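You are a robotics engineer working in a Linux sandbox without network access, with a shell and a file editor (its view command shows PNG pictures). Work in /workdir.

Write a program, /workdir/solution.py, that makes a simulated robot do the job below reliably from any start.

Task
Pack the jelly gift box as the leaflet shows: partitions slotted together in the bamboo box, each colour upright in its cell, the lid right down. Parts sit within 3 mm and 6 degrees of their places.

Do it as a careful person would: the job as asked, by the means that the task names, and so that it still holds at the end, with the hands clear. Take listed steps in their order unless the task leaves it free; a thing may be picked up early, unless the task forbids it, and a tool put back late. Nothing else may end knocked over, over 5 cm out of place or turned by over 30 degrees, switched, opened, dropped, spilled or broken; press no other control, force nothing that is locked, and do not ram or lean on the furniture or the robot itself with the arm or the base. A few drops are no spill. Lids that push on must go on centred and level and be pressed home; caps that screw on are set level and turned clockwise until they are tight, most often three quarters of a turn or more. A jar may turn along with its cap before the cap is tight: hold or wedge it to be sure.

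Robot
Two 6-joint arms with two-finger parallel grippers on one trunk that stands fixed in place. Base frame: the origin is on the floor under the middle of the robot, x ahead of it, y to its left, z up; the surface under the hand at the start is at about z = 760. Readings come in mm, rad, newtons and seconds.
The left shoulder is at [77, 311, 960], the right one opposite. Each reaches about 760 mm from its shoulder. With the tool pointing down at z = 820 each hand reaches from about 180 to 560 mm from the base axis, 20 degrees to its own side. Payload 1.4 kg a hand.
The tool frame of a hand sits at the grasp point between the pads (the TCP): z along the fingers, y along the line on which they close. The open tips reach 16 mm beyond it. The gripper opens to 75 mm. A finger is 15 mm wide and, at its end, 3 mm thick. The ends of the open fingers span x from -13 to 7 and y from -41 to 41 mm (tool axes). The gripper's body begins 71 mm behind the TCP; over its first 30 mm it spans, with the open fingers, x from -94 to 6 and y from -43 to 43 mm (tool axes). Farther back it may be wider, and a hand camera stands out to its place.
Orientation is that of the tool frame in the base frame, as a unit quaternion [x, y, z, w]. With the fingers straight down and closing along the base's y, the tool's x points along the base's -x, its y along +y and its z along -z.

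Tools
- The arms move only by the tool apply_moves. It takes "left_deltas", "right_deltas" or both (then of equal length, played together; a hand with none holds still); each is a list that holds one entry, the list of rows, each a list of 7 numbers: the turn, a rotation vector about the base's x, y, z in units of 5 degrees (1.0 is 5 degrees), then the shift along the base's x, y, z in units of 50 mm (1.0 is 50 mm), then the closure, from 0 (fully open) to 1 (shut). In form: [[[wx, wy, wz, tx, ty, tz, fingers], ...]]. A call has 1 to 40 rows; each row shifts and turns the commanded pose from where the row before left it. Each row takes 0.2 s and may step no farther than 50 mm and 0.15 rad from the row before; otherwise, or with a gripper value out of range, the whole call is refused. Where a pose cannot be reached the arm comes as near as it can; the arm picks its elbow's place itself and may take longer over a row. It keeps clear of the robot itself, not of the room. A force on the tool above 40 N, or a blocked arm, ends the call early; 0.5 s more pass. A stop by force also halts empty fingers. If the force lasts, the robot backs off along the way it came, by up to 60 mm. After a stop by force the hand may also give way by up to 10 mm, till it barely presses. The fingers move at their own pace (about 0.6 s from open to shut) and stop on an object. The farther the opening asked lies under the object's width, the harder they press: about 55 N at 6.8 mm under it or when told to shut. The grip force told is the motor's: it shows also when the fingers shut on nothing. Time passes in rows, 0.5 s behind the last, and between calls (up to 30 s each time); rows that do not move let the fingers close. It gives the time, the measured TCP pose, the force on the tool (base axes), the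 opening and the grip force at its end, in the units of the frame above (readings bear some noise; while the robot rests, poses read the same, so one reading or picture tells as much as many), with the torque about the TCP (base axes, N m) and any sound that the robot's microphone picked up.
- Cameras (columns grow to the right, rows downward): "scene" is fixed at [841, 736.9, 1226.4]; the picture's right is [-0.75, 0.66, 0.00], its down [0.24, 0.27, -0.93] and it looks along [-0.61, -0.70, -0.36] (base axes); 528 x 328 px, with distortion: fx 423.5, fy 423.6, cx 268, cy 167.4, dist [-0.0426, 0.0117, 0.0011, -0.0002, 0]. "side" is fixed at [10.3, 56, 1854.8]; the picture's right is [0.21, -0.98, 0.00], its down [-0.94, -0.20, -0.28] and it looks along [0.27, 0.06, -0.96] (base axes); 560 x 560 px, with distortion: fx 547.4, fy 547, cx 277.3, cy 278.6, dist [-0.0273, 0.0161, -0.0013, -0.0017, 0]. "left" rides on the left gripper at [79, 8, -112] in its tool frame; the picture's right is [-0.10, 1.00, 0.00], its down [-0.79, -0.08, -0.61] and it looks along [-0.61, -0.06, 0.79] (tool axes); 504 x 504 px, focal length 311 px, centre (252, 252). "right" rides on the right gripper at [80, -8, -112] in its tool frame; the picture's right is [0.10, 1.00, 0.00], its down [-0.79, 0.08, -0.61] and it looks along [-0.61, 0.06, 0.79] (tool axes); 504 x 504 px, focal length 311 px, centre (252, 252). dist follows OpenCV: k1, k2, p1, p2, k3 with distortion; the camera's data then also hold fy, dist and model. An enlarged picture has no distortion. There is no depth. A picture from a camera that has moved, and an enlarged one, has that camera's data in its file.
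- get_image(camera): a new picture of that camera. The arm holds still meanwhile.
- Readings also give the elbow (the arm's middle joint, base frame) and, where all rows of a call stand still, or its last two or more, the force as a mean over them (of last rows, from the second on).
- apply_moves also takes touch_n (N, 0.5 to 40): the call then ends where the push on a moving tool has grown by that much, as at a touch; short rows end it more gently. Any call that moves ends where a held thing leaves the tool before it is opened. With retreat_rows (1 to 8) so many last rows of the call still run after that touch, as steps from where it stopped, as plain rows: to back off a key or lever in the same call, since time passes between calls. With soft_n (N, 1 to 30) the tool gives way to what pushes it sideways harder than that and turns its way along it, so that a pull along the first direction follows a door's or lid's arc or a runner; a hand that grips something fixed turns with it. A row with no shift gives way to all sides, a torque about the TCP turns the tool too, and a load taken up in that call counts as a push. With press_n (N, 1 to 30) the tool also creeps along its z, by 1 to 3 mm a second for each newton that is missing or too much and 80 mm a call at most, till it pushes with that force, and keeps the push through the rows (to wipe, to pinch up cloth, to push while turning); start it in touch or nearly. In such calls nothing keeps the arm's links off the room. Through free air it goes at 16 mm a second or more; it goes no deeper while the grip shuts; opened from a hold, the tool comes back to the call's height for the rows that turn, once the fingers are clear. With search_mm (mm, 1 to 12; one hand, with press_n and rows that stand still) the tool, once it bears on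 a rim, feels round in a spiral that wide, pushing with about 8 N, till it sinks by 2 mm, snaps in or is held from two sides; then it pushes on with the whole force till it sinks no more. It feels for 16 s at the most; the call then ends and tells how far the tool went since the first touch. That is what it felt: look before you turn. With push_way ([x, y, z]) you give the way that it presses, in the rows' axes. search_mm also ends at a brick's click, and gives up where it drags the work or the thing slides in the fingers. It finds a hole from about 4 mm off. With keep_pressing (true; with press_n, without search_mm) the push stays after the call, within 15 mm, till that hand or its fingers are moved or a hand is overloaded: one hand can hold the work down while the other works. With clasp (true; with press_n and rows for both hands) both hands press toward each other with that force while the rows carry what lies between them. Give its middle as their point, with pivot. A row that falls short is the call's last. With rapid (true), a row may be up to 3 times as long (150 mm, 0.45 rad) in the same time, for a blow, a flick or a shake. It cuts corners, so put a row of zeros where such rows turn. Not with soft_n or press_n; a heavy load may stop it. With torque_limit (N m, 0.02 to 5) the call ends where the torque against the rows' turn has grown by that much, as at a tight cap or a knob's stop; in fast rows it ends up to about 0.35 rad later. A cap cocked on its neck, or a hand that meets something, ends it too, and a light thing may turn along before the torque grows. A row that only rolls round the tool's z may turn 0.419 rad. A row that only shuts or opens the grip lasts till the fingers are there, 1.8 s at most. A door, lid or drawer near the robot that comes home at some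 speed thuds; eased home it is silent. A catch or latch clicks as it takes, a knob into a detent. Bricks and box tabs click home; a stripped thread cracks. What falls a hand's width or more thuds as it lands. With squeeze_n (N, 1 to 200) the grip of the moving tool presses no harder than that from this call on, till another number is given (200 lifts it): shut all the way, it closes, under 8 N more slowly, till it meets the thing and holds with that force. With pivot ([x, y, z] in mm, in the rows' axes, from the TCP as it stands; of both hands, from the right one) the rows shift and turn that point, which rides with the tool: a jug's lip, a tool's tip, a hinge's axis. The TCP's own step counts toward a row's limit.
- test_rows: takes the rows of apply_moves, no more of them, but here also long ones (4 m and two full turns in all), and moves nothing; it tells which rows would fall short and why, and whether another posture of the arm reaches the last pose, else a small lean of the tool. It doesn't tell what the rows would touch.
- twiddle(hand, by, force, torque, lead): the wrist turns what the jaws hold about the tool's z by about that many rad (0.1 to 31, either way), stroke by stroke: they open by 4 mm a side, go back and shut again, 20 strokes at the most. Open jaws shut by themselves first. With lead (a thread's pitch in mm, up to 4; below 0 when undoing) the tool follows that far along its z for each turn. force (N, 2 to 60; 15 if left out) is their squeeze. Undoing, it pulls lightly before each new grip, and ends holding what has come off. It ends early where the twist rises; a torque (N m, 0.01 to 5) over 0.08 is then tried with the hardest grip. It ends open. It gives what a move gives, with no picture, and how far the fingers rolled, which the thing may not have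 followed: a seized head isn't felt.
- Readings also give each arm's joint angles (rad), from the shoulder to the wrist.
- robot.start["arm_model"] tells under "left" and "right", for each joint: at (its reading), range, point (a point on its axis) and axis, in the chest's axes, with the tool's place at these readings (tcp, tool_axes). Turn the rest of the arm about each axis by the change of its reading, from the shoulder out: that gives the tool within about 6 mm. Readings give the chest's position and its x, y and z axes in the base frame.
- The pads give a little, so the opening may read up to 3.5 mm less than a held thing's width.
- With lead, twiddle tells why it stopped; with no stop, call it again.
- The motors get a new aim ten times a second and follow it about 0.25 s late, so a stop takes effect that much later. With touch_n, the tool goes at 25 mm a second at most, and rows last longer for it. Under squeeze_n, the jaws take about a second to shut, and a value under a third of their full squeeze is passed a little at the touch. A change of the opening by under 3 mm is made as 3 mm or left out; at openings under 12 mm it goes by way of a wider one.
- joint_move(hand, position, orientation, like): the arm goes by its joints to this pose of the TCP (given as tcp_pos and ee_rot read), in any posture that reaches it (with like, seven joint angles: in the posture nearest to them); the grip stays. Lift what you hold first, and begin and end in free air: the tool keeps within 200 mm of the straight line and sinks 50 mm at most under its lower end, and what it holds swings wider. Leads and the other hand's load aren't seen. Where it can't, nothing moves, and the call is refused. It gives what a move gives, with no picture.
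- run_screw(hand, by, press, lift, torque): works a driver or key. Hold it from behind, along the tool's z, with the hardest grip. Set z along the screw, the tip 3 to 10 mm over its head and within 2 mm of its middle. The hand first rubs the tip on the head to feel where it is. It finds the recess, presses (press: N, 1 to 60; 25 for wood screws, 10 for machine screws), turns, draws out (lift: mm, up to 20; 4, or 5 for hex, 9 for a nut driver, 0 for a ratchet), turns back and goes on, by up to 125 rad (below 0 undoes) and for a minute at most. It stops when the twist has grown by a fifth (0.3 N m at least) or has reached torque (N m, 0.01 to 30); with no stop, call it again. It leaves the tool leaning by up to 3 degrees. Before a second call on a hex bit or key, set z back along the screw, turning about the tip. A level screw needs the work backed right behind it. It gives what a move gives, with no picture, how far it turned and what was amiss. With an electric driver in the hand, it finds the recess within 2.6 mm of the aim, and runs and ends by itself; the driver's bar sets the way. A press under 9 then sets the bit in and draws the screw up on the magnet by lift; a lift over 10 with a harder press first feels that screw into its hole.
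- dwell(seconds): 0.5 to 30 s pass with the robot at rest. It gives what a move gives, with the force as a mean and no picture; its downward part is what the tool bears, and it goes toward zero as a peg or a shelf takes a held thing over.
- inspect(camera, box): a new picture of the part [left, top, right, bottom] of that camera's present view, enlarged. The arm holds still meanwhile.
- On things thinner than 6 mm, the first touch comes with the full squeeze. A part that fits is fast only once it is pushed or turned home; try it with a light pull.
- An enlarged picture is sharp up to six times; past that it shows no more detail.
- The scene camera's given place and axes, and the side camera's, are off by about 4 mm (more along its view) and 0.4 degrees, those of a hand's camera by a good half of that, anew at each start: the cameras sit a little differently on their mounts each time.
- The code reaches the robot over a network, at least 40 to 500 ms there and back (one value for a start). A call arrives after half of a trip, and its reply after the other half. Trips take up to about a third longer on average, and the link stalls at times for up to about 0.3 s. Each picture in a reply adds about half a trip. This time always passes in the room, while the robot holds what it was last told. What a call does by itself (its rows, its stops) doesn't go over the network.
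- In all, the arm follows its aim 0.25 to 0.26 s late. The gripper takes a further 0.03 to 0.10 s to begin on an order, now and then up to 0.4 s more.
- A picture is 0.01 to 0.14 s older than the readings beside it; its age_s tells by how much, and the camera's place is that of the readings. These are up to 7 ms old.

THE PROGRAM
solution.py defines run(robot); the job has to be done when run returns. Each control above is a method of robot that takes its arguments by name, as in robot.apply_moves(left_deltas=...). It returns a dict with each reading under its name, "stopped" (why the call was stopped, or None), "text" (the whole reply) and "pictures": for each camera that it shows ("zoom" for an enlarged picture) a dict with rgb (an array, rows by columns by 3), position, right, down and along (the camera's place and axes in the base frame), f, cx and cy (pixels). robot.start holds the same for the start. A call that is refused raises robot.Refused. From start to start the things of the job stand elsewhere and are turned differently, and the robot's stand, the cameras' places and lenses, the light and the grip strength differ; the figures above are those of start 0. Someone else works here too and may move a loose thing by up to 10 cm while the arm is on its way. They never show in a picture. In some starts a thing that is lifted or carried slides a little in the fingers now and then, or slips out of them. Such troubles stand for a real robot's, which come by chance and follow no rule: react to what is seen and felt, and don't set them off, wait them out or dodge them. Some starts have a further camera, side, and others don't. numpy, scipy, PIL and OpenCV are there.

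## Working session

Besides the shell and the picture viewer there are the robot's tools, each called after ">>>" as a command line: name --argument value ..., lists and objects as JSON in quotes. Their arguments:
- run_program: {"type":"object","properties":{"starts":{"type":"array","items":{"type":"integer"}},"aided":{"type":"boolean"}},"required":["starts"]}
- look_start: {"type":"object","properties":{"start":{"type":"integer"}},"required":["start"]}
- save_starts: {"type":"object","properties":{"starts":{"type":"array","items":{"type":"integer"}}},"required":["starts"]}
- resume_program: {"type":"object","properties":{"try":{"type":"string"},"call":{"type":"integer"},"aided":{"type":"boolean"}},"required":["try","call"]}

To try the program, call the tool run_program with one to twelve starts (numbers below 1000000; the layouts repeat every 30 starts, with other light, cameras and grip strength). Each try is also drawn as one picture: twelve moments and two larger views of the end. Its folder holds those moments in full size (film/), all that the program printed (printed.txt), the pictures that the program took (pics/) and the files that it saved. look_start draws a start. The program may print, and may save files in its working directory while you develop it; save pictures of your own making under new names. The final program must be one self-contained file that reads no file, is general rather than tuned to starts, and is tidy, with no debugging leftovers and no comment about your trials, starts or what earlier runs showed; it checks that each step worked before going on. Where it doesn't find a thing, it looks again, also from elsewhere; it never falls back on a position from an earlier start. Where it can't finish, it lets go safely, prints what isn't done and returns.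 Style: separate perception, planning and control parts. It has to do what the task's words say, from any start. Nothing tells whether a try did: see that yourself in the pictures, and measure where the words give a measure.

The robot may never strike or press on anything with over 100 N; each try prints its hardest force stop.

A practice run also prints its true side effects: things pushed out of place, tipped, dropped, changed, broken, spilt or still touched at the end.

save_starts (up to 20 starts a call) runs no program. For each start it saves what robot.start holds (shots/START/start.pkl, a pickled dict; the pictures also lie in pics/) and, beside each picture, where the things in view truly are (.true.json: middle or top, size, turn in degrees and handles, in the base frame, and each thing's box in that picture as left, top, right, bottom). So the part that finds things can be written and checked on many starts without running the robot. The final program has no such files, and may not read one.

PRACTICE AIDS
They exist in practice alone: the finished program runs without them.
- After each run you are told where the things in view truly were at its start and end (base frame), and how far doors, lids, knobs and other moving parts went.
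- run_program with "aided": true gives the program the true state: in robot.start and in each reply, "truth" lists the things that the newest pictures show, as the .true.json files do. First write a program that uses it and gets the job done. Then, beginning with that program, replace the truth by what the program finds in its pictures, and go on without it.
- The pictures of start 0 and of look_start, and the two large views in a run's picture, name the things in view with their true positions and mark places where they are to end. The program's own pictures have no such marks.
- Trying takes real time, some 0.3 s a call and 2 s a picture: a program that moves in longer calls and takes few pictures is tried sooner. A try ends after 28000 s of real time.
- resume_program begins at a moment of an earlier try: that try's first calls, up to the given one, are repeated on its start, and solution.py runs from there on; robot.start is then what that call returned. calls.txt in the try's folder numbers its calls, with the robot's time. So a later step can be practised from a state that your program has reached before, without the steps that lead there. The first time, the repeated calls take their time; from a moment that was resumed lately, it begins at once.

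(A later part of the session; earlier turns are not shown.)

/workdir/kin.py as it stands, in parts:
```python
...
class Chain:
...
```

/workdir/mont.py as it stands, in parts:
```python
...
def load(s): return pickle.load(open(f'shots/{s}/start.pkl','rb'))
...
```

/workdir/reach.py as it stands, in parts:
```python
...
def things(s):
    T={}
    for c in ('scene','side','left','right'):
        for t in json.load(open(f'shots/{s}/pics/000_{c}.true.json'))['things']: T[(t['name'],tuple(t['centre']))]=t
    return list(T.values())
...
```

```bash
cd /workdir; cat arm0.py; cat exp4.py; cat an5.py; cat reach.py; cat m.py
```

```text
LOG=[]
np.set_printoptions(precision=1,suppress=True,linewidth=200)
D=R.from_quat([0,1,0,0])
def E(yaw,pitch): return (R.from_euler('z',yaw,degrees=True)*R.from_euler('y',-pitch,degrees=True)*D).as_matrix()
def mk(Rm,p):
    T=np.eye(4);T[:3,:3]=Rm;T[:3,3]=p;return T
def diff(A,B): return np.r_[A[:3,3]-B[:3,3],R.from_matrix(A[:3,:3]@B[:3,:3].T).as_rotvec()]
class Arm:
    def __init__(s,robot,hand):
        s.robot=robot;s.hand=hand;s.c=Chain(robot.start,hand);s.C=pose(robot.start,hand);s.g=0;s.take(robot.start)
        s.b=np.array([4,14,10,7,7,8])*1e-3; s.bias=np.zeros(6); s.dir=np.zeros(6)
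    def take(s,r):
        s.r=r; s.T=pose(r,s.hand); s.q,_=s.c.ik(s.T,np.array(r[s.hand+'_joint angles'])[J])
    def send(s,Ts,still=1,**k):
        rows=[]
        for T in Ts:
            d=diff(T,s.C); rows.append(list(np.degrees(d[3:])/5)+list(d[:3]/50)+[s.g]); s.C=T
        rows+=[[0]*6+[s.g]]*still
        s.take(s.robot.apply_moves(**{s.hand+'_deltas':[rows]},**k))
        if s.r['stopped']: print('STOP',s.r['stopped'],s.r['text'][:200],s.r['text'][-300:])
    def go(s,T,step=20,tag='',**k):
        d=diff(T,s.T); n=int(max(1,np.ceil(np.linalg.norm(d[:3])/step),np.ceil(np.linalg.norm(d[3:])/0.08)))
        q=s.q; Ts=[]; q0=s.q.copy()
        for i in range(1,n+1):
            qn,e=s.c.ik(mk(R.from_rotvec(d[3:]*i/n).as_matrix()@s.T[:3,:3],s.T[:3,3]+d[:3]*i/n),q)
            s.dir=np.clip((qn-q)*n/0.0015,-1,1)
            if i==1 and n>1: Ts.append(s.c.fk(q+s.dir*s.b*.8+s.bias))
            q=qn; Ts.append(s.c.fk(q+s.dir*s.b+s.bias))
        s.send(Ts,**k)
        LOG.append(dict(tag=tag,q0=q0,qt=q,q=s.q.copy(),qc=q+s.dir*s.b+s.bias,err=diff(s.T,T),n=n))
        s.bias+=np.where(np.abs(s.dir)>.9,np.clip(q-s.q,-.006,.006)*.3,0)
        return diff(s.T,T)
    def fine(s,T,step=20,tol=.5):
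        o=[]
        for i in range(6):
            e=s.go(T,step,tag='fine%d'%i); o.append(round(float(np.linalg.norm(e[:3])),1))
            if o[-1]<tol: break
        print('fine',T[:3,3],o,np.degrees(e[3:]))
    def grip(s,w,**k):
        s.g=1-w/75; s.send([],still=3,**k); print('grip',w,s.r[s.hand+'_gripper_width'],s.r[s.hand+'_finger_force'],s.r[s.hand+'_contact_force'])
    def shot(s,tag):
        r=s.robot.get_image(camera=s.hand)
        print(tag,[(t['name'],t['centre'],t['yaw'],t['tilt']) for t in r['truth'] if t['name'].startswith(tag)][:9],s.r[s.hand+'_gripper_width'])
def run(robot):
    a=Arm(robot,'right'); out=[]
    a.go(mk(E(0,0),[420,-100,850])); q0=a.q.copy(); a.send([a.c.fk(q0)])
    def rec(tag,qc): out.append((tag,qc.copy(),a.q.copy(),a.T.copy(),np.array(a.r['right_joint angles'])[J],a.r['time_s']))
    for j in range(6):
        qc=q0.copy(); st=[1,2,2,1.5,1.5,1.5][j]*1e-3
        for s,n in ((1,18),(-1,28),(1,10)):
            for i in range(n):
                qc[j]+=s*st; a.send([a.c.fk(qc)],still=0); rec('j%d'%j,qc)
    T0=a.c.fk(q0)
    def at(z): T=T0.copy(); T[2,3]+=z; return T
    for n in (4,10):
        for k in range(6):
            a.send([at(z) for z in (5,10,15,20)],still=0)
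            a.send([at(20-20*(i+1)/n) for i in range(n)],still=0); rec('stroke%d'%n,q0)
    rng=np.random.default_rng(0)
    for per,nn in ((1,10),(2,16)):
      for k in range(8):
        a.send([a.c.fk(q0+rng.uniform(-.03,.03,6))],still=0)
        a.send([a.c.fk(q0+a.b*(1.7 if per==2 else 2.2)*(1-i/nn)*(-1)**(i//per)) for i in range(nn+1)],still=0); rec('dither%d'%per,q0)
    pickle.dump(out,open('log.pkl','wb'))
from vis0 import *
from scipy.optimize import least_squares
np.set_printoptions(precision=1,suppress=True,linewidth=200,formatter={'float':lambda x:'%5.2f'%x})
out=pickle.load(open('fit7.pkl','rb'))
def ex(v): return mk(R.from_rotvec(np.radians(v[3:])).as_matrix(),v[:3])
for s,D in out.items():
    st=pickle.load(open(f'shots/{s}/start.pkl','rb'))
    for h in ('right','left'):
        c=Chain(st,h); X=inv(pose(st,h))@campose(st['pictures'][h]); L=[l for l in D['log'] if l['hand']==h and l['tag']=='rand']
        dirs=[];prev=c.at
        for l in L: dirs.append(np.sign(l['qr'][0]-prev[0])); prev=l['qr']
        print(s,h)
        for name,sg in (('joint',[3]*6+[1e-3]*6),('tool',[1e-3]*6+[5]*3+[4]*3),('both',[1]*6+[5]*3+[4]*3),('j+mount',[3]*6+[2]*3+[.3]*3)):
            sg=np.array(sg+[.5,.5,.5,.3]+[.2])
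            def f(x,pr=True):
                o=[]
                for l,d in zip(L,dirs):
                    dq=np.radians(x[:6]); dq[0]+=np.radians(x[16])*d
                    Tp=c.fk(l['qr']+dq)@ex(x[6:12]); Tt=mk(np.eye(3),x[12:15])@D['B']@ex(np.r_[0,0,0,0,0,x[15]])@inv(l['T'])@inv(X)
                    o.append(np.r_[Tt[:3,3]-Tp[:3,3],R.from_matrix(Tt[:3,:3]@Tp[:3,:3].T).as_rotvec(degrees=True)])
                o=np.array(o)
                return np.r_[(o/[.5,.5,.5,.1,.1,.1]).ravel(),x/sg] if pr else o
            x=least_squares(f,np.zeros(17)).x
            print('  %8s'%name,'rms',f(x,False).std(0),'dq',x[:6],'tool',x[6:12],'bl %.2f'%x[16])
from vis0 import *
import json
D=R.from_quat([0,1,0,0])
def E(yaw,pitch): return (R.from_euler('z',yaw,degrees=True)*R.from_euler('y',-pitch,degrees=True)*D).as_matrix()
def things(s):
    T={}
    for c in ('scene','side','left','right'):
        for t in json.load(open(f'shots/{s}/pics/000_{c}.true.json'))['things']: T[(t['name'],tuple(t['centre']))]=t
    return list(T.values())
def ok(c,p,yaw,pitch,lift=30):
    b=c.pt[0]; a=np.arctan2(p[1]-b[1],p[0]-b[0]); sg=c.ax[0][2]
    q=np.array([a*sg,0.7,1.2,1.0,1.57,np.clip((a-np.radians(yaw))*sg,-2,2)])
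    for dz in (0,lift):
        q,e=c.ik(mk(E(yaw,pitch),np.array(p)+[0,0,dz]),q,margin=0.07)
        if e>.1 or q[2]<0.3: return False
    return True
def minp(c,p,yaws,lift=30):
    for pitch in range(0,56,5):
        if any(ok(c,p,y,pitch,lift) for y in yaws): return pitch
    return 99
if __name__=='__main__':
  for s in range(20):
    st=pickle.load(open(f'shots/{s}/start.pkl','rb')); C={h:Chain(st,h) for h in ('left','right')}; Th=things(s)
    get=lambda n:[t for t in Th if t['name']==n]
    b=get('bamboo box')[0]; B=boxT(*b['centre'][:2],b['yaw']); by=b['yaw']; Rr=C['right']
    o=f"{s:2d} box {b['centre'][:2]} {by}"
    o+=' long %d/%d'%tuple(minp(Rr,ap(B,np.array([d,0,32.])),[by+180]) for d in (26,78))
    o+=' short '+str([minp(Rr,ap(B,np.array([d,-26,32.])),[by+90]) for d in (-52,0,52)])
    o+=' pickL %d'%minp(Rr,np.array(get('long partition')[0]['centre'])+[0,-26,16],[90,-90])
    o+=' pickS '+str([minp(Rr,np.array(t['centre'])+[0,0,16],[90]) for t in get('short partition')][:1])
    l=get('clear lid')[0]; o+=' lid %d %d'%(minp(Rr,l['centre'][:2]+[830],[(l['yaw']+90)%180-90+k for k in (0,180,-180)],40),minp(Rr,ap(B,np.array([0,0,70.])),[by+180],40))
    print(o)
    o='     '
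    for h in C:
        c=C[h]; az=lambda p:np.degrees(np.arctan2(p[1]-c.pt[0][1],p[0]-c.pt[0][0]))
        P=[ap(B,np.array([x,y,42.])) for y in (-26,26) for x in (-78,-26,26,78)]
        o+=h[0]+' cells '+' '.join('%2d'%minp(c,p,[az(p)]) for p in P)
        P=[np.array(t['centre'])+[0,0,19] for t in get('jelly cup')]
        o+=' tray '+' '.join('%2d'%minp(c,p,[az(p)]) for p in P)+' | '
    print(o)
import sys,numpy as np,cv2
from PIL import Image
# m.py out cols size files...
out,cols,size=sys.argv[1],int(sys.argv[2]),int(sys.argv[3])
ims=[]
for f in sys.argv[4:]:
    im=np.array(Image.open(f).convert('RGB')); s=size/max(im.shape[:2])
    im=cv2.resize(im,None,fx=s,fy=s,interpolation=cv2.INTER_CUBIC if s>1 else cv2.INTER_AREA)
    c=np.zeros((size,size,3),np.uint8); c[:im.shape[0],:im.shape[1]]=im[:size,:size]
    cv2.putText(c,f.split('/')[-1][:-4],(5,18),0,0.55,(255,255,0),1)
    ims.append(c)
while len(ims)%cols: ims.append(np.zeros_like(ims[0]))
Image.fromarray(np.vstack([np.hstack(ims[i:i+cols]) for i in range(0,len(ims),cols)])).save(out)
```

View /workdir/start0/pics/000_side.png

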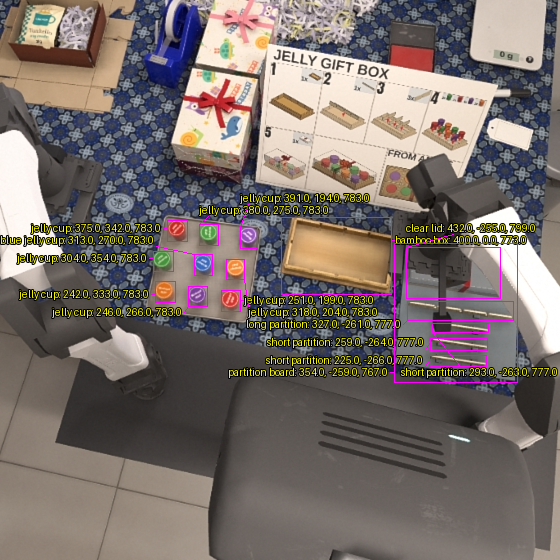

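```bash
cd /workdir; ls runs runs/008_start4/pics runs/005_start0/pics | head -120; P=runs/008_start4/pics; python m.py v/a.png 3 504 $P/022* $P/047* $P/070* $P/075* $P/136* $P/139* 2>&1 | tail -1; cat shots/4/pics/000_side.true.json | head -c 2500
```

```text
runs:
002_start1
004_start0
005_start0
006_start0
007_start0
007_start4
007_start9
008_start4
009_start4

runs/005_start0/pics:
000_left.json
000_left.png
000_right.json
000_right.png
000_scene.json
000_scene.png
000_side.json
000_side.png
003_right.json
003_right.png
004_zoom.json
004_zoom.png
005_zoom.json
005_zoom.png
006_zoom.json
006_zoom.png
009_right.json
009_right.png
010_zoom.json
010_zoom.png
011_zoom.json
011_zoom.png
013_right.json
013_right.png
014_zoom.json
014_zoom.png
018_right.json
018_right.png
019_zoom.json
019_zoom.png
021_right.json
021_right.png
022_zoom.json
022_zoom.png
026_right.json
026_right.png
027_zoom.json
027_zoom.png
029_right.json
029_right.png
030_zoom.json
030_zoom.png
033_zoom.json
033_zoom.png
034_zoom.json
034_zoom.png
035_zoom.json
035_zoom.png
036_zoom.json
036_zoom.png
037_zoom.json
037_zoom.png
039_left.json
039_left.png
040_zoom.json
040_zoom.png

runs/008_start4/pics:
000_left.json
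000_left.png
000_right.json
000_right.png
000_scene.json
000_scene.png
000_side.json
000_side.png
010_right.json
010_right.png
020_right.json
020_right.png
022_right.json
022_right.png
035_right.json
035_right.png
045_right.json
045_right.png
047_right.json
047_right.png
061_right.json
061_right.png
070_right.json
070_right.png
072_right.json
072_right.png
075_right.json
075_right.png
083_right.json
083_right.png
085_right.json
085_right.png
102_right.json
102_right.png
111_right.json
111_right.png
114_right.json
114_right.png
117_right.json
117_right.png
127_right.json
127_right.png
136_right.json
136_right.png
139_right.json
139_right.png
PIL.UnidentifiedImageError: cannot identify image file 'runs/008_start4/pics/022_right.json'
{"time_s": 0.0, "things": [{"name": "bamboo box", "centre": [443.0, -56.0, 773.0], "size": [230.0, 126.0, 27.0], "yaw": -73.0, "tilt": 0, "foot_top_z": [760.0, 787.0], "box": [212, 323, 349, 424]}, {"name": "jelly cup", "centre": [310.0, 279.0, 783.0], "size": [35.0, 35.0, 38.0], "yaw": -96.0, "tilt": 0, "foot_top_z": [764.0, 802.0], "box": [440, 283, 461, 306]}, {"name": "jelly cup", "centre": [303.0, 212.0, 783.0], "size": [35.0, 35.0, 38.0], "yaw": -56.0, "tilt": 0, "foot_top_z": [764.0, 802.0], "box": [406, 281, 426, 304]}, {"name": "jelly cup", "centre": [296.0, 146.0, 783.0], "size": [35.0, 35.0, 38.0], "yaw": -16.0, "tilt": 0, "foot_top_z": [764.0, 802.0], "box": [372, 279, 391, 302]}, {"name": "jelly cup", "centre": [377.0, 272.0, 783.0], "size": [35.0, 35.0, 38.0], "yaw": 24.0, "tilt": 0, "foot_top_z": [764.0, 802.0], "box": [441, 316, 463, 339]}, {"name": "jelly cup", "centre": [363.0, 139.0, 783.0], "size": [35.0, 35.0, 38.0], "yaw": 104.0, "tilt": 0, "foot_top_z": [764.0, 802.0], "box": [372, 312, 391, 335]}, {"name": "jelly cup",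 "centre": [444.0, 265.0, 783.0], "size": [35.0, 35.0, 38.0], "yaw": 144.0, "tilt": 0, "foot_top_z": [764.0, 802.0], "box": [442, 350, 464, 373]}, {"name": "jelly cup", "centre": [436.0, 198.0, 783.0], "size": [35.0, 35.0, 38.0], "yaw": -176.0, "tilt": 0, "foot_top_z": [764.0, 802.0], "box": [406, 348, 428, 371]}, {"name": "jelly cup", "centre": [429.0, 131.0, 783.0], "size": [35.0, 35.0, 38.0], "yaw": -136.0, "tilt": 0, "foot_top_z": [764.0, 802.0], "box": [371, 346, 391, 369]}, {"name": "long partition", "centre": [378.0, -320.0, 777.0], "size": [211.0, 3.0, 22.0], "yaw": -90.0, "tilt": 0, "foot_top_z": [766.0, 788.0], "box": [82, 337, 195, 347]}, {"name": "short partition", "centre": [276.0, -320.0, 777.0], "size": [107.0, 3.0, 22.0], "yaw": -90.0, "tilt": 0, "foot_top_z": [766.0, 788.0], "box": [112, 290, 142, 297]}, {"name": "short partition", "centre": [310.0, -320.0, 777.0], "size": [107.0, 3.0, 22.0], "yaw": -90.0, "tilt": 0, "foot_top_z": [766.0, 788.0], "box": [112, 306, 141, 313]}, {"name": "short partition", "centre": [344.0, -320.0, 777.0], "size": [107.0, 3.0, 22.0], "yaw": -90.0, "tilt": 0, "foot_top_z": [766.0, 788.0], "box": [111, 322, 169, 329]}, {"name": "clear lid", "centre": [483.0, -320.0, 799.0], "size": [228.0, 124.0, 67.0], "yaw": -90.0, "tilt": 0, "foot_top_z": [766.0, 833.0], "box": [68, 357, 200, 434]}, {"name": "partition board", "centre": [405.0, -320.0, 767.0], "size": [240.0, 300.0, 14.0
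```

```bash
cd /workdir; P=runs/008_start4/pics; python m.py v/a.png 3 504 $P/022*.png $P/047*.png $P/061*.png $P/070*.png $P/075*.png $P/127*.png $P/136*.png $P/139*.png $P/010*.png; P=runs/005_start0/pics; python m.py v/b.png 3 504 $P/003*.png $P/009*.png $P/013*.png $P/018*.png $P/021*.png $P/026*.png $P/029*.png $P/039*.png $P/010*.png; cat exp3.py
```

```text
LOG=[]
np.set_printoptions(precision=1,suppress=True,linewidth=200)
D=R.from_quat([0,1,0,0])
def E(yaw,pitch): return (R.from_euler('z',yaw,degrees=True)*R.from_euler('y',-pitch,degrees=True)*D).as_matrix()
def mk(Rm,p):
    T=np.eye(4);T[:3,:3]=Rm;T[:3,3]=p;return T
def diff(A,B): return np.r_[A[:3,3]-B[:3,3],R.from_matrix(A[:3,:3]@B[:3,:3].T).as_rotvec()]
class Arm:
    def __init__(s,robot,hand):
        s.robot=robot;s.hand=hand;s.c=Chain(robot.start,hand);s.C=pose(robot.start,hand);s.g=0;s.take(robot.start)
        s.b=np.array([4,14,10,7,7,8])*1e-3; s.bias=np.zeros(6); s.dir=np.zeros(6)
    def take(s,r):
        s.r=r; s.T=pose(r,s.hand); s.q,_=s.c.ik(s.T,np.array(r[s.hand+'_joint angles'])[J])
    def send(s,Ts,still=1,**k):
        rows=[]
        for T in Ts:
            d=diff(T,s.C); rows.append(list(np.degrees(d[3:])/5)+list(d[:3]/50)+[s.g]); s.C=T
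        rows+=[[0]*6+[s.g]]*still
        s.take(s.robot.apply_moves(**{s.hand+'_deltas':[rows]},**k))
        if s.r['stopped']: print('STOP',s.r['stopped'],s.r['text'][:200],s.r['text'][-300:])
    def go(s,T,step=20,tag='',**k):
        d=diff(T,s.T); n=int(max(1,np.ceil(np.linalg.norm(d[:3])/step),np.ceil(np.linalg.norm(d[3:])/0.08)))
        q=s.q; Ts=[]; q0=s.q.copy()
        for i in range(1,n+1):
            qn,e=s.c.ik(mk(R.from_rotvec(d[3:]*i/n).as_matrix()@s.T[:3,:3],s.T[:3,3]+d[:3]*i/n),q)
            s.dir=np.clip((qn-q)*n/0.0015,-1,1)
            if i==1 and n>1: Ts.append(s.c.fk(q+s.dir*s.b*.8+s.bias))
            q=qn; Ts.append(s.c.fk(q+s.dir*s.b+s.bias))
        s.send(Ts,**k)
        LOG.append(dict(tag=tag,q0=q0,qt=q,q=s.q.copy(),qc=q+s.dir*s.b+s.bias,err=diff(s.T,T),n=n))
        s.bias+=np.where(np.abs(s.dir)>.9,np.clip(q-s.q,-.006,.006)*.3,0)
        return diff(s.T,T)
    def fine(s,T,step=20,tol=.5):
        o=[]
        for i in range(6):
            e=s.go(T,step,tag='fine%d'%i); o.append(round(float(np.linalg.norm(e[:3])),1))
            if o[-1]<tol: break
        print('fine',T[:3,3],o,np.degrees(e[3:]))
    def grip(s,w,**k):
        s.g=1-w/75; s.send([],still=3,**k); print('grip',w,s.r[s.hand+'_gripper_width'],s.r[s.hand+'_finger_force'],s.r[s.hand+'_contact_force'])
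    def shot(s,tag):
        r=s.robot.get_image(camera=s.hand)
        print(tag,[(t['name'],t['centre'],t['yaw'],t['tilt']) for t in r['truth'] if t['name'].startswith(tag)][:9],s.r[s.hand+'_gripper_width'])
def run(robot):
    a=Arm(robot,'right'); l=Arm(robot,'left')
    l.go(mk(E(0,0),[280,400,980]))
    for yaw in (0,90):
        a.fine(mk(E(yaw,0),[483,-320,880])); a.shot('clear')
        a.fine(mk(E(yaw,0),[484,-318,833]),5); a.grip(0,squeeze_n=20); a.shot('clear')
        a.go(mk(E(yaw,0),[484,-318,863]),5); a.shot('clear')
        a.go(mk(E(yaw,0),[484,-318,833]),5); a.grip(75)
        a.go(mk(E(yaw,0),[484,-318,880]),10)
    a.grip(18)
    a.fine(mk(E(90,0),[379,-346,830])); a.shot('long')
    a.fine(mk(E(90,0),[379,-346,795]),5); a.shot('long'); a.grip(0); a.shot('long')
    a.go(mk(E(90,0),[379,-346,830]),5); a.shot('long')
    a.fine(mk(E(90,0),[379,-346,815]),5); a.shot('long')
    a.go(mk(E(90,0),[379,-346,795]),3); a.shot('long')
    a.go(mk(E(90,0),[379,-346,775]),3,touch_n=6); print(a.r['text'][-700:],a.T[:3,3])
    a.send([],still=2); print(a.T[:3,3])
    up=a.C.copy(); up[2,3]+=20; a.grip(18); a.send([up]); print('after up 20',a.T[:3,3]); a.C=a.T.copy()
    a.go(mk(E(90,0),[379,-346,880]))
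    a.go(mk(E(17,0),[474,-158,850])); a.fine(mk(E(17,0),[474.5,-156,820])); a.grip(25); a.shot('bamboo')
    a.fine(mk(E(17,0),[474.5,-156,792]),5); a.grip(0,squeeze_n=40); a.shot('bamboo')
    a.go(mk(E(5,0),[350,-170,793]),8); print(a.r['right_contact_force']); a.shot('bamboo'); a.grip(25)
    a.go(mk(E(5,0),[350,-170,880]),10); a.shot('bamboo'); a.grip(55)
    a.go(mk(E(60,15),[297,147,880]));  a.fine(mk(E(60,15),[297,147,840])); a.shot('jelly')
    a.fine(mk(E(60,15),[297,147,806]),5); a.grip(0,squeeze_n=10); a.shot('jelly')
    a.go(mk(E(60,15),[297,147,860]),8); a.shot('jelly'); a.go(mk(E(60,15),[297,147,806]),5); a.grip(55); a.go(mk(E(60,15),[297,147,880]))
    pickle.dump(LOG,open('log.pkl','wb'))
```

View /workdir/v/a.png

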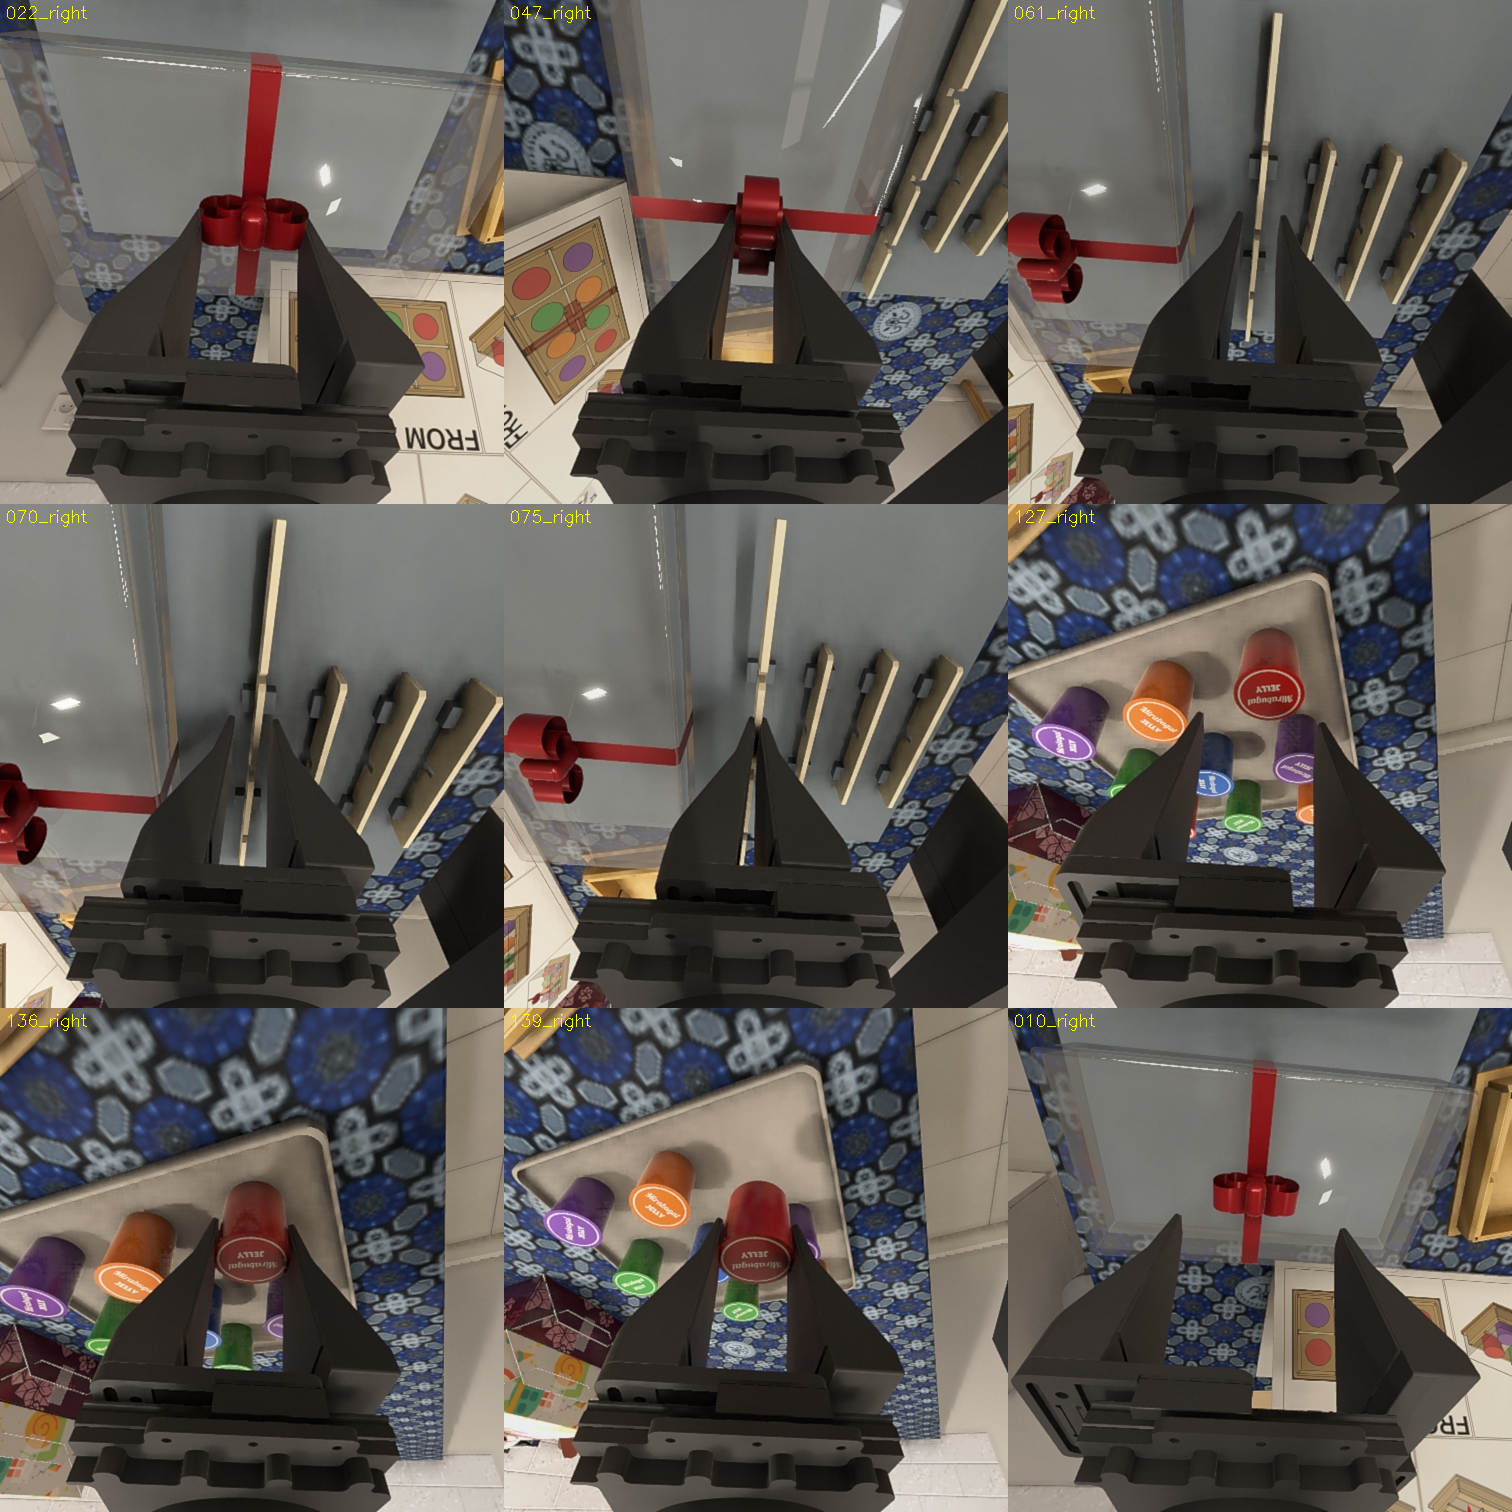

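View /workdir/v/b.png

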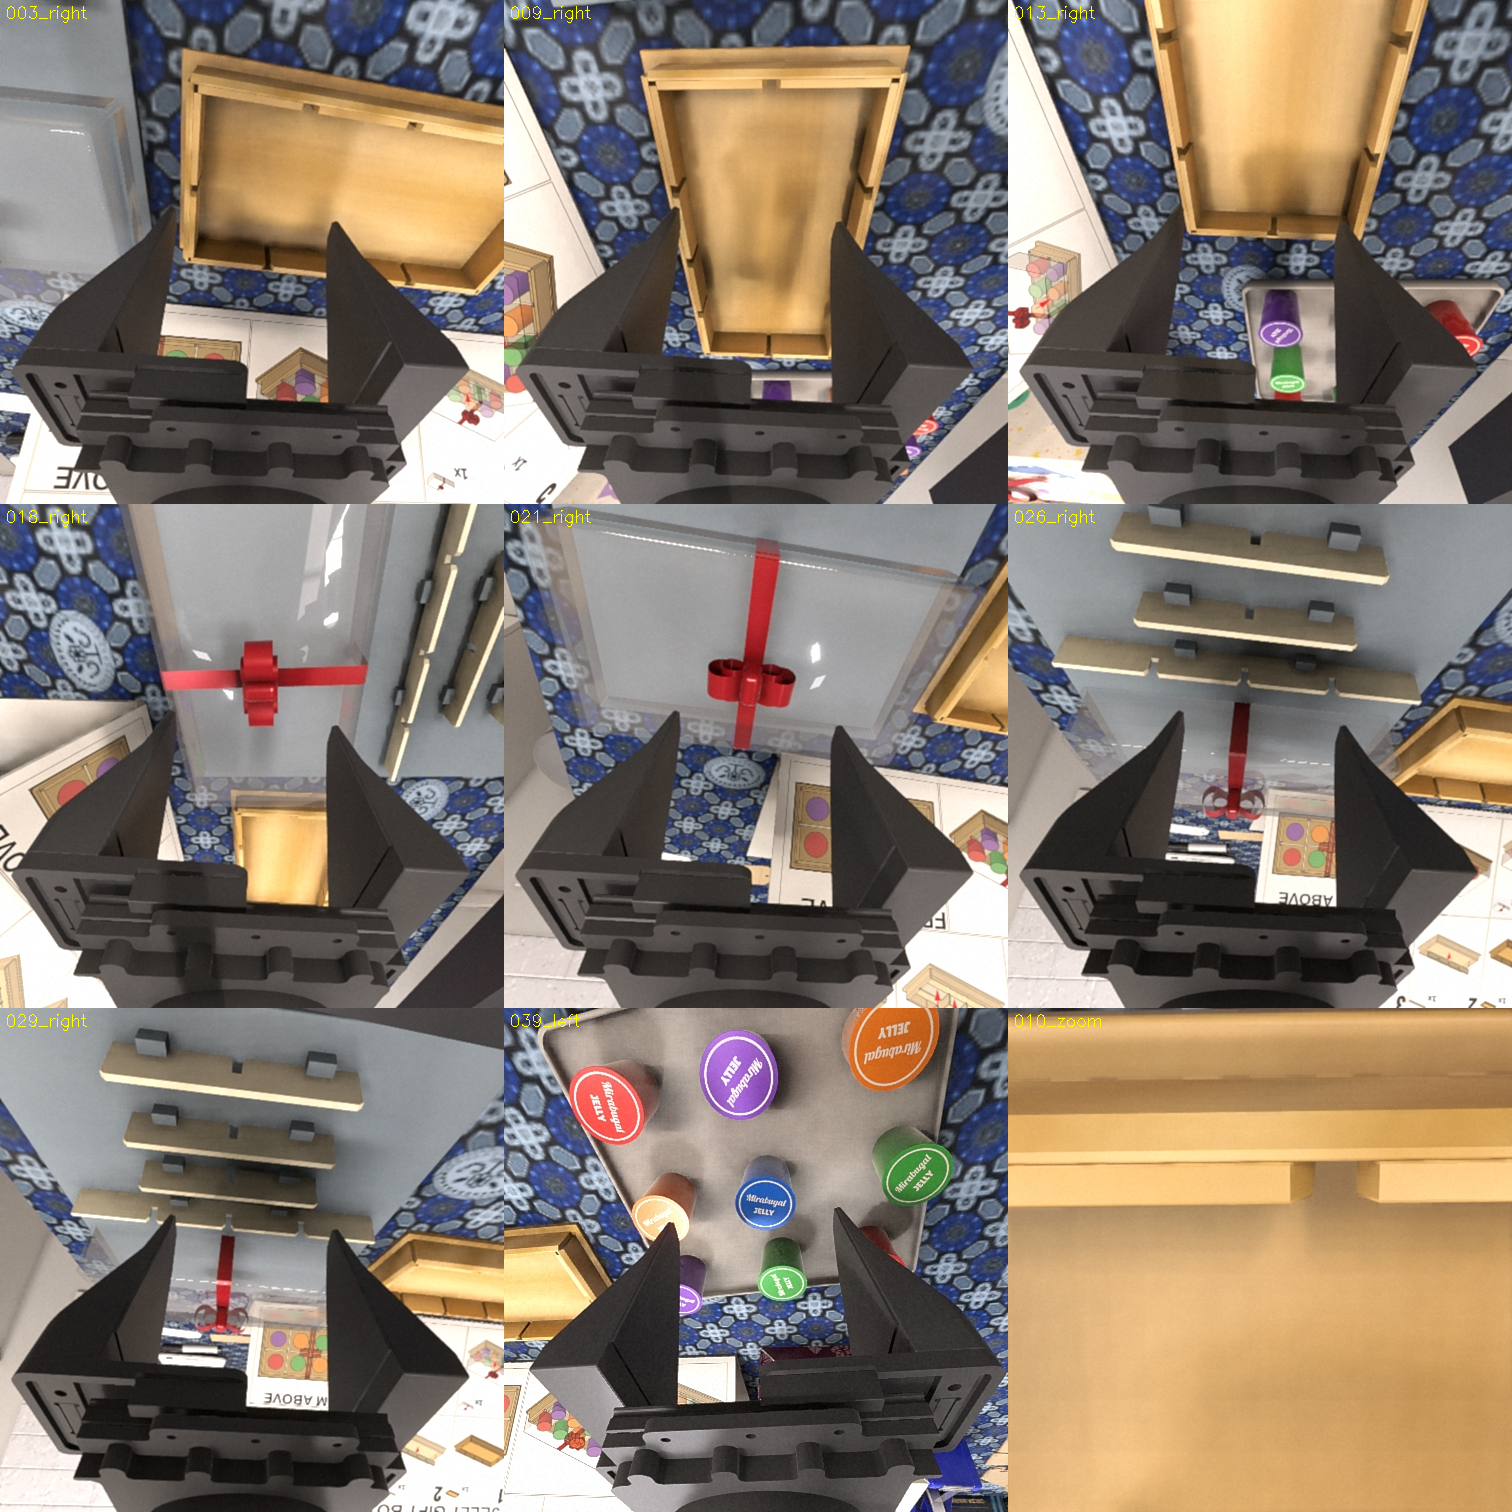

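```bash
cd /workdir; cat > t1.py <<'E'
from reach import *
st=pickle.load(open('shots/0/start.pkl','rb'))
c=Chain(st,'right'); np.set_printoptions(precision=3,suppress=True,linewidth=200)
print(c.lim.T); print(c.ax); print(c.pt); print([k for k in st]); print(st['pictures']['right'].keys())
for s in range(20):
    Th=things(s); get=lambda n:[t for t in Th if t['name']==n]
    f=lambda t:'(%d,%d|%d)'%(t['centre'][0],t['centre'][1],t['yaw'])
    print(s,'box',f(get('bamboo box')[0]),'long',f(get('long partition')[0]),'lid',f(get('clear lid')[0]),get('clear lid')[0]['tilt'],'blue',f(get('blue jelly cup')[0]), 'minx',min(t['centre'][0] for t in get('short partition')), 'cupminy',min(t['centre'][1] for t in get('jelly cup')))
print(set(t['name'] for s in range(20) for t in things(s)))
# finger outlines
P='runs/008_start4/pics/'
ims=[np.array(Image.open(P+n+'_right.png')) for n in ('010','075')]
o=[]
for im in ims:
    g=np.clip((im/255.)**.6*255,0,255).astype(np.uint8); g=cv2.resize(g[180:420],None,fx=3,fy=3,interpolation=cv2.INTER_CUBIC)
    for x in range(0,504,20): cv2.line(g,(x*3,0),(x*3,719),(255,255,0),1); cv2.putText(g,str(x),(x*3+2,12),0,.4,(255,0,0))
    for y in range(180,420,20): cv2.line(g,(0,(y-180)*3),(1511,(y-180)*3),(255,255,0),1); cv2.putText(g,str(y),(2,(y-180)*3+12),0,.4,(255,0,0))
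    o.append(g)
Image.fromarray(np.vstack(o)).save('v/a.png')
E
python t1.py; cat runs/008_start4/calls.txt | head -5; tail -c 1500 runs/008_start4/printed.txt
```

```text
[[-2.583 -1.536  0.035 -1.536  0.035 -2.059]
 [ 3.019  2.059  3.054  1.536  3.107  2.059]]
[[ 0.     0.     1.   ]
 [-0.502  0.865  0.   ]
 [-0.502  0.865  0.   ]
 [-0.502  0.865  0.   ]
 [-0.865 -0.502  0.015]
 [-0.008 -0.016 -1.   ]]
[[  60.  -300.   919.3]
 [  77.3 -289.9  960.2]
 [ 132.1 -258.1 1216.5]
 [ 350.2 -131.4 1218.9]
 [ 383.4 -112.1 1144.4]
 [ 349.  -132.5 1109.7]]
['stopped', 'text', 'time_s', 'left_tcp_pos', 'left_ee_rot', 'left_contact_force', 'left_moment', 'left_gripper_width', 'left_finger_force', 'left_joint angles', 'left_elbow', 'right_tcp_pos', 'right_ee_rot', 'right_contact_force', 'right_moment', 'right_gripper_width', 'right_finger_force', 'right_joint angles', 'right_elbow', 'chest position', 'chest axes', 'pictures', 'arm_model']
dict_keys(['position', 'right', 'down', 'along', 'f', 'cx', 'cy', 'age_s', 'rgb'])
0 box (400,0|-90) long (327,-261|-87) lid (432,-255|-87) 0 blue (313,270|74) minx 225.0 cupminy 194.0
1 box (406,-47|-89) long (305,-311|-88) lid (480,-381|-5) 2 blue (329,217|57) minx 203.0 cupminy 135.0
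2 box (394,-111|-90) long (278,-370|-90) lid (383,-370|-90) 0 blue (285,145|63) minx 176.0 cupminy 71.0
3 box (493,-6|-85) long (431,-266|-90) lid (536,-267|-90) 0 blue (436,283|75) minx 329.0 cupminy 211.0
4 box (443,-56|-73) long (378,-320|-90) lid (483,-320|-90) 0 blue (370,205|64) minx 276.0 cupminy 131.0
5 box (549,-105|-99) long (460,-368|-89) lid (612,-426|-174) 0 blue (484,157|73) minx 358.0 cupminy 86.0
6 box (564,70|-105) long (477,-224|-91) lid (582,-225|-91) 0 blue (489,327|74) minx 375.0 cupminy 256.0
7 box (500,0|-90) long (428,-270|-90) lid (537,-252|85) 0 blue (441,264|74) minx 326.0 cupminy 188.0
8 box (445,47|-92) long (378,-220|-90) lid (483,-220|-90) 0 blue (387,299|64) minx 276.0 cupminy 220.0
9 box (451,-48|-90) long (378,-320|-90) lid (483,-320|-90) 0 blue (392,199|67) minx 276.0 cupminy 118.0
10 box (508,-11|-88) long (432,-270|-91) lid (537,-272|-91) 0 blue (425,269|69) minx 330.0 cupminy 201.0
11 box (439,-150|-88) long (382,-421|-88) lid (487,-417|-88) 0 blue (374,112|85) minx 280.0 cupminy 31.0
12 box (514,8|-88) long (418,-264|-90) lid (604,-297|4) 3 blue (437,254|67) minx 316.0 cupminy 187.0
13 box (391,-77|-89) long (328,-370|-90) lid (433,-370|-90) 0 blue (317,170|65) minx 226.0 cupminy 102.0
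14 box (499,-94|-71) long (428,-370|-90) lid (533,-370|-90) 0 blue (439,174|67) minx 326.0 cupminy 86.0
15 box (511,67|-86) long (424,-205|-90) lid (583,-254|-7) 0 blue (446,335|52) minx 322.0 cupminy 251.0
16 box (450,-150|-90) long (378,-409|-94) lid (483,-415|-94) 0 blue (376,105|61) minx 276.0 cupminy 29.0
17 box (507,42|-95) long (428,-220|-90) lid (533,-220|-90) 0 blue (445,303|72) minx 326.0 cupminy 222.0
18 box (567,60|-88) long (477,-220|-89) lid (582,-219|-89) 0 blue (478,312|72) minx 375.0 cupminy 237.0
19 box (397,0|-120) long (329,-279|-89) lid (513,-298|-176) 3 blue (329,275|80) minx 227.0 cupminy 198.0
{'bamboo box', 'jelly tray', 'partition board', 'short partition', 'jelly cup', 'clear lid', 'blue jelly cup', 'long partition'}
1 4.7 s apply_moves
2 8.0 s apply_moves
3 9.2 s apply_moves
4 10.3 s apply_moves
5 11.4 s apply_moves
6, 3.0] [ 0.4 -0.4  0.2]
jelly [('jelly cup', [310.0, 279.0, 783.0], -96.0, 0), ('jelly cup', [303.0, 212.0, 783.0], -56.0, 0), ('jelly cup', [296.0, 146.0, 783.0], -16.0, 0), ('jelly cup', [377.0, 272.0, 783.0], 24.0, 0), ('jelly cup', [363.0, 139.0, 783.0], 104.0, 0), ('jelly cup', [444.0, 265.0, 783.0], 144.0, 0), ('jelly cup', [436.0, 198.0, 783.0], -176.0, 0), ('jelly cup', [429.0, 131.0, 783.0], -136.0, 0), ('jelly tray', [370.0, 205.0, 766.0], -96.0, 0)] 54.5
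fine [297. 147. 806.] [1.6, 1.3, 1.2, 1.4, 1.1, 1.7] [ 0.1 -0.  -0.1]
grip 0 32.9 9.4 [1.8, 3.1, 0.5]
jelly [('jelly cup', [310.0, 279.0, 783.0], -96.0, 0), ('jelly cup', [303.0, 212.0, 783.0], -56.0, 0), ('jelly cup', [299.0, 144.0, 783.0], -18.0, 0), ('jelly cup', [377.0, 272.0, 783.0], 24.0, 0), ('jelly cup', [363.0, 139.0, 783.0], 104.0, 0), ('jelly cup', [444.0, 265.0, 783.0], 144.0, 0), ('jelly cup', [436.0, 198.0, 783.0], -176.0, 0), ('jelly cup', [429.0, 131.0, 783.0], -136.0, 0), ('jelly tray', [370.0, 205.0, 766.0], -96.0, 0)] 32.9
jelly [('jelly cup', [310.0, 279.0, 783.0], -96.0, 0), ('jelly cup', [303.0, 212.0, 783.0], -56.0, 0), ('jelly cup', [300.0, 146.0, 837.0], -18.0, 0), ('jelly cup', [377.0, 272.0, 783.0], 24.0, 0), ('jelly cup', [363.0, 139.0, 783.0], 104.0, 0), ('jelly cup', [444.0, 265.0, 783.0], 144.0, 0), ('jelly cup', [436.0, 198.0, 783.0], -176.0, 0), ('jelly cup', [429.0, 131.0, 783.0], -136.0, 0), ('jelly tray', [370.0, 205.0, 766.0], -96.0, 0)] 32.9
grip 55 54.7 0.1 [0.1, -0.5, -0.7]
```

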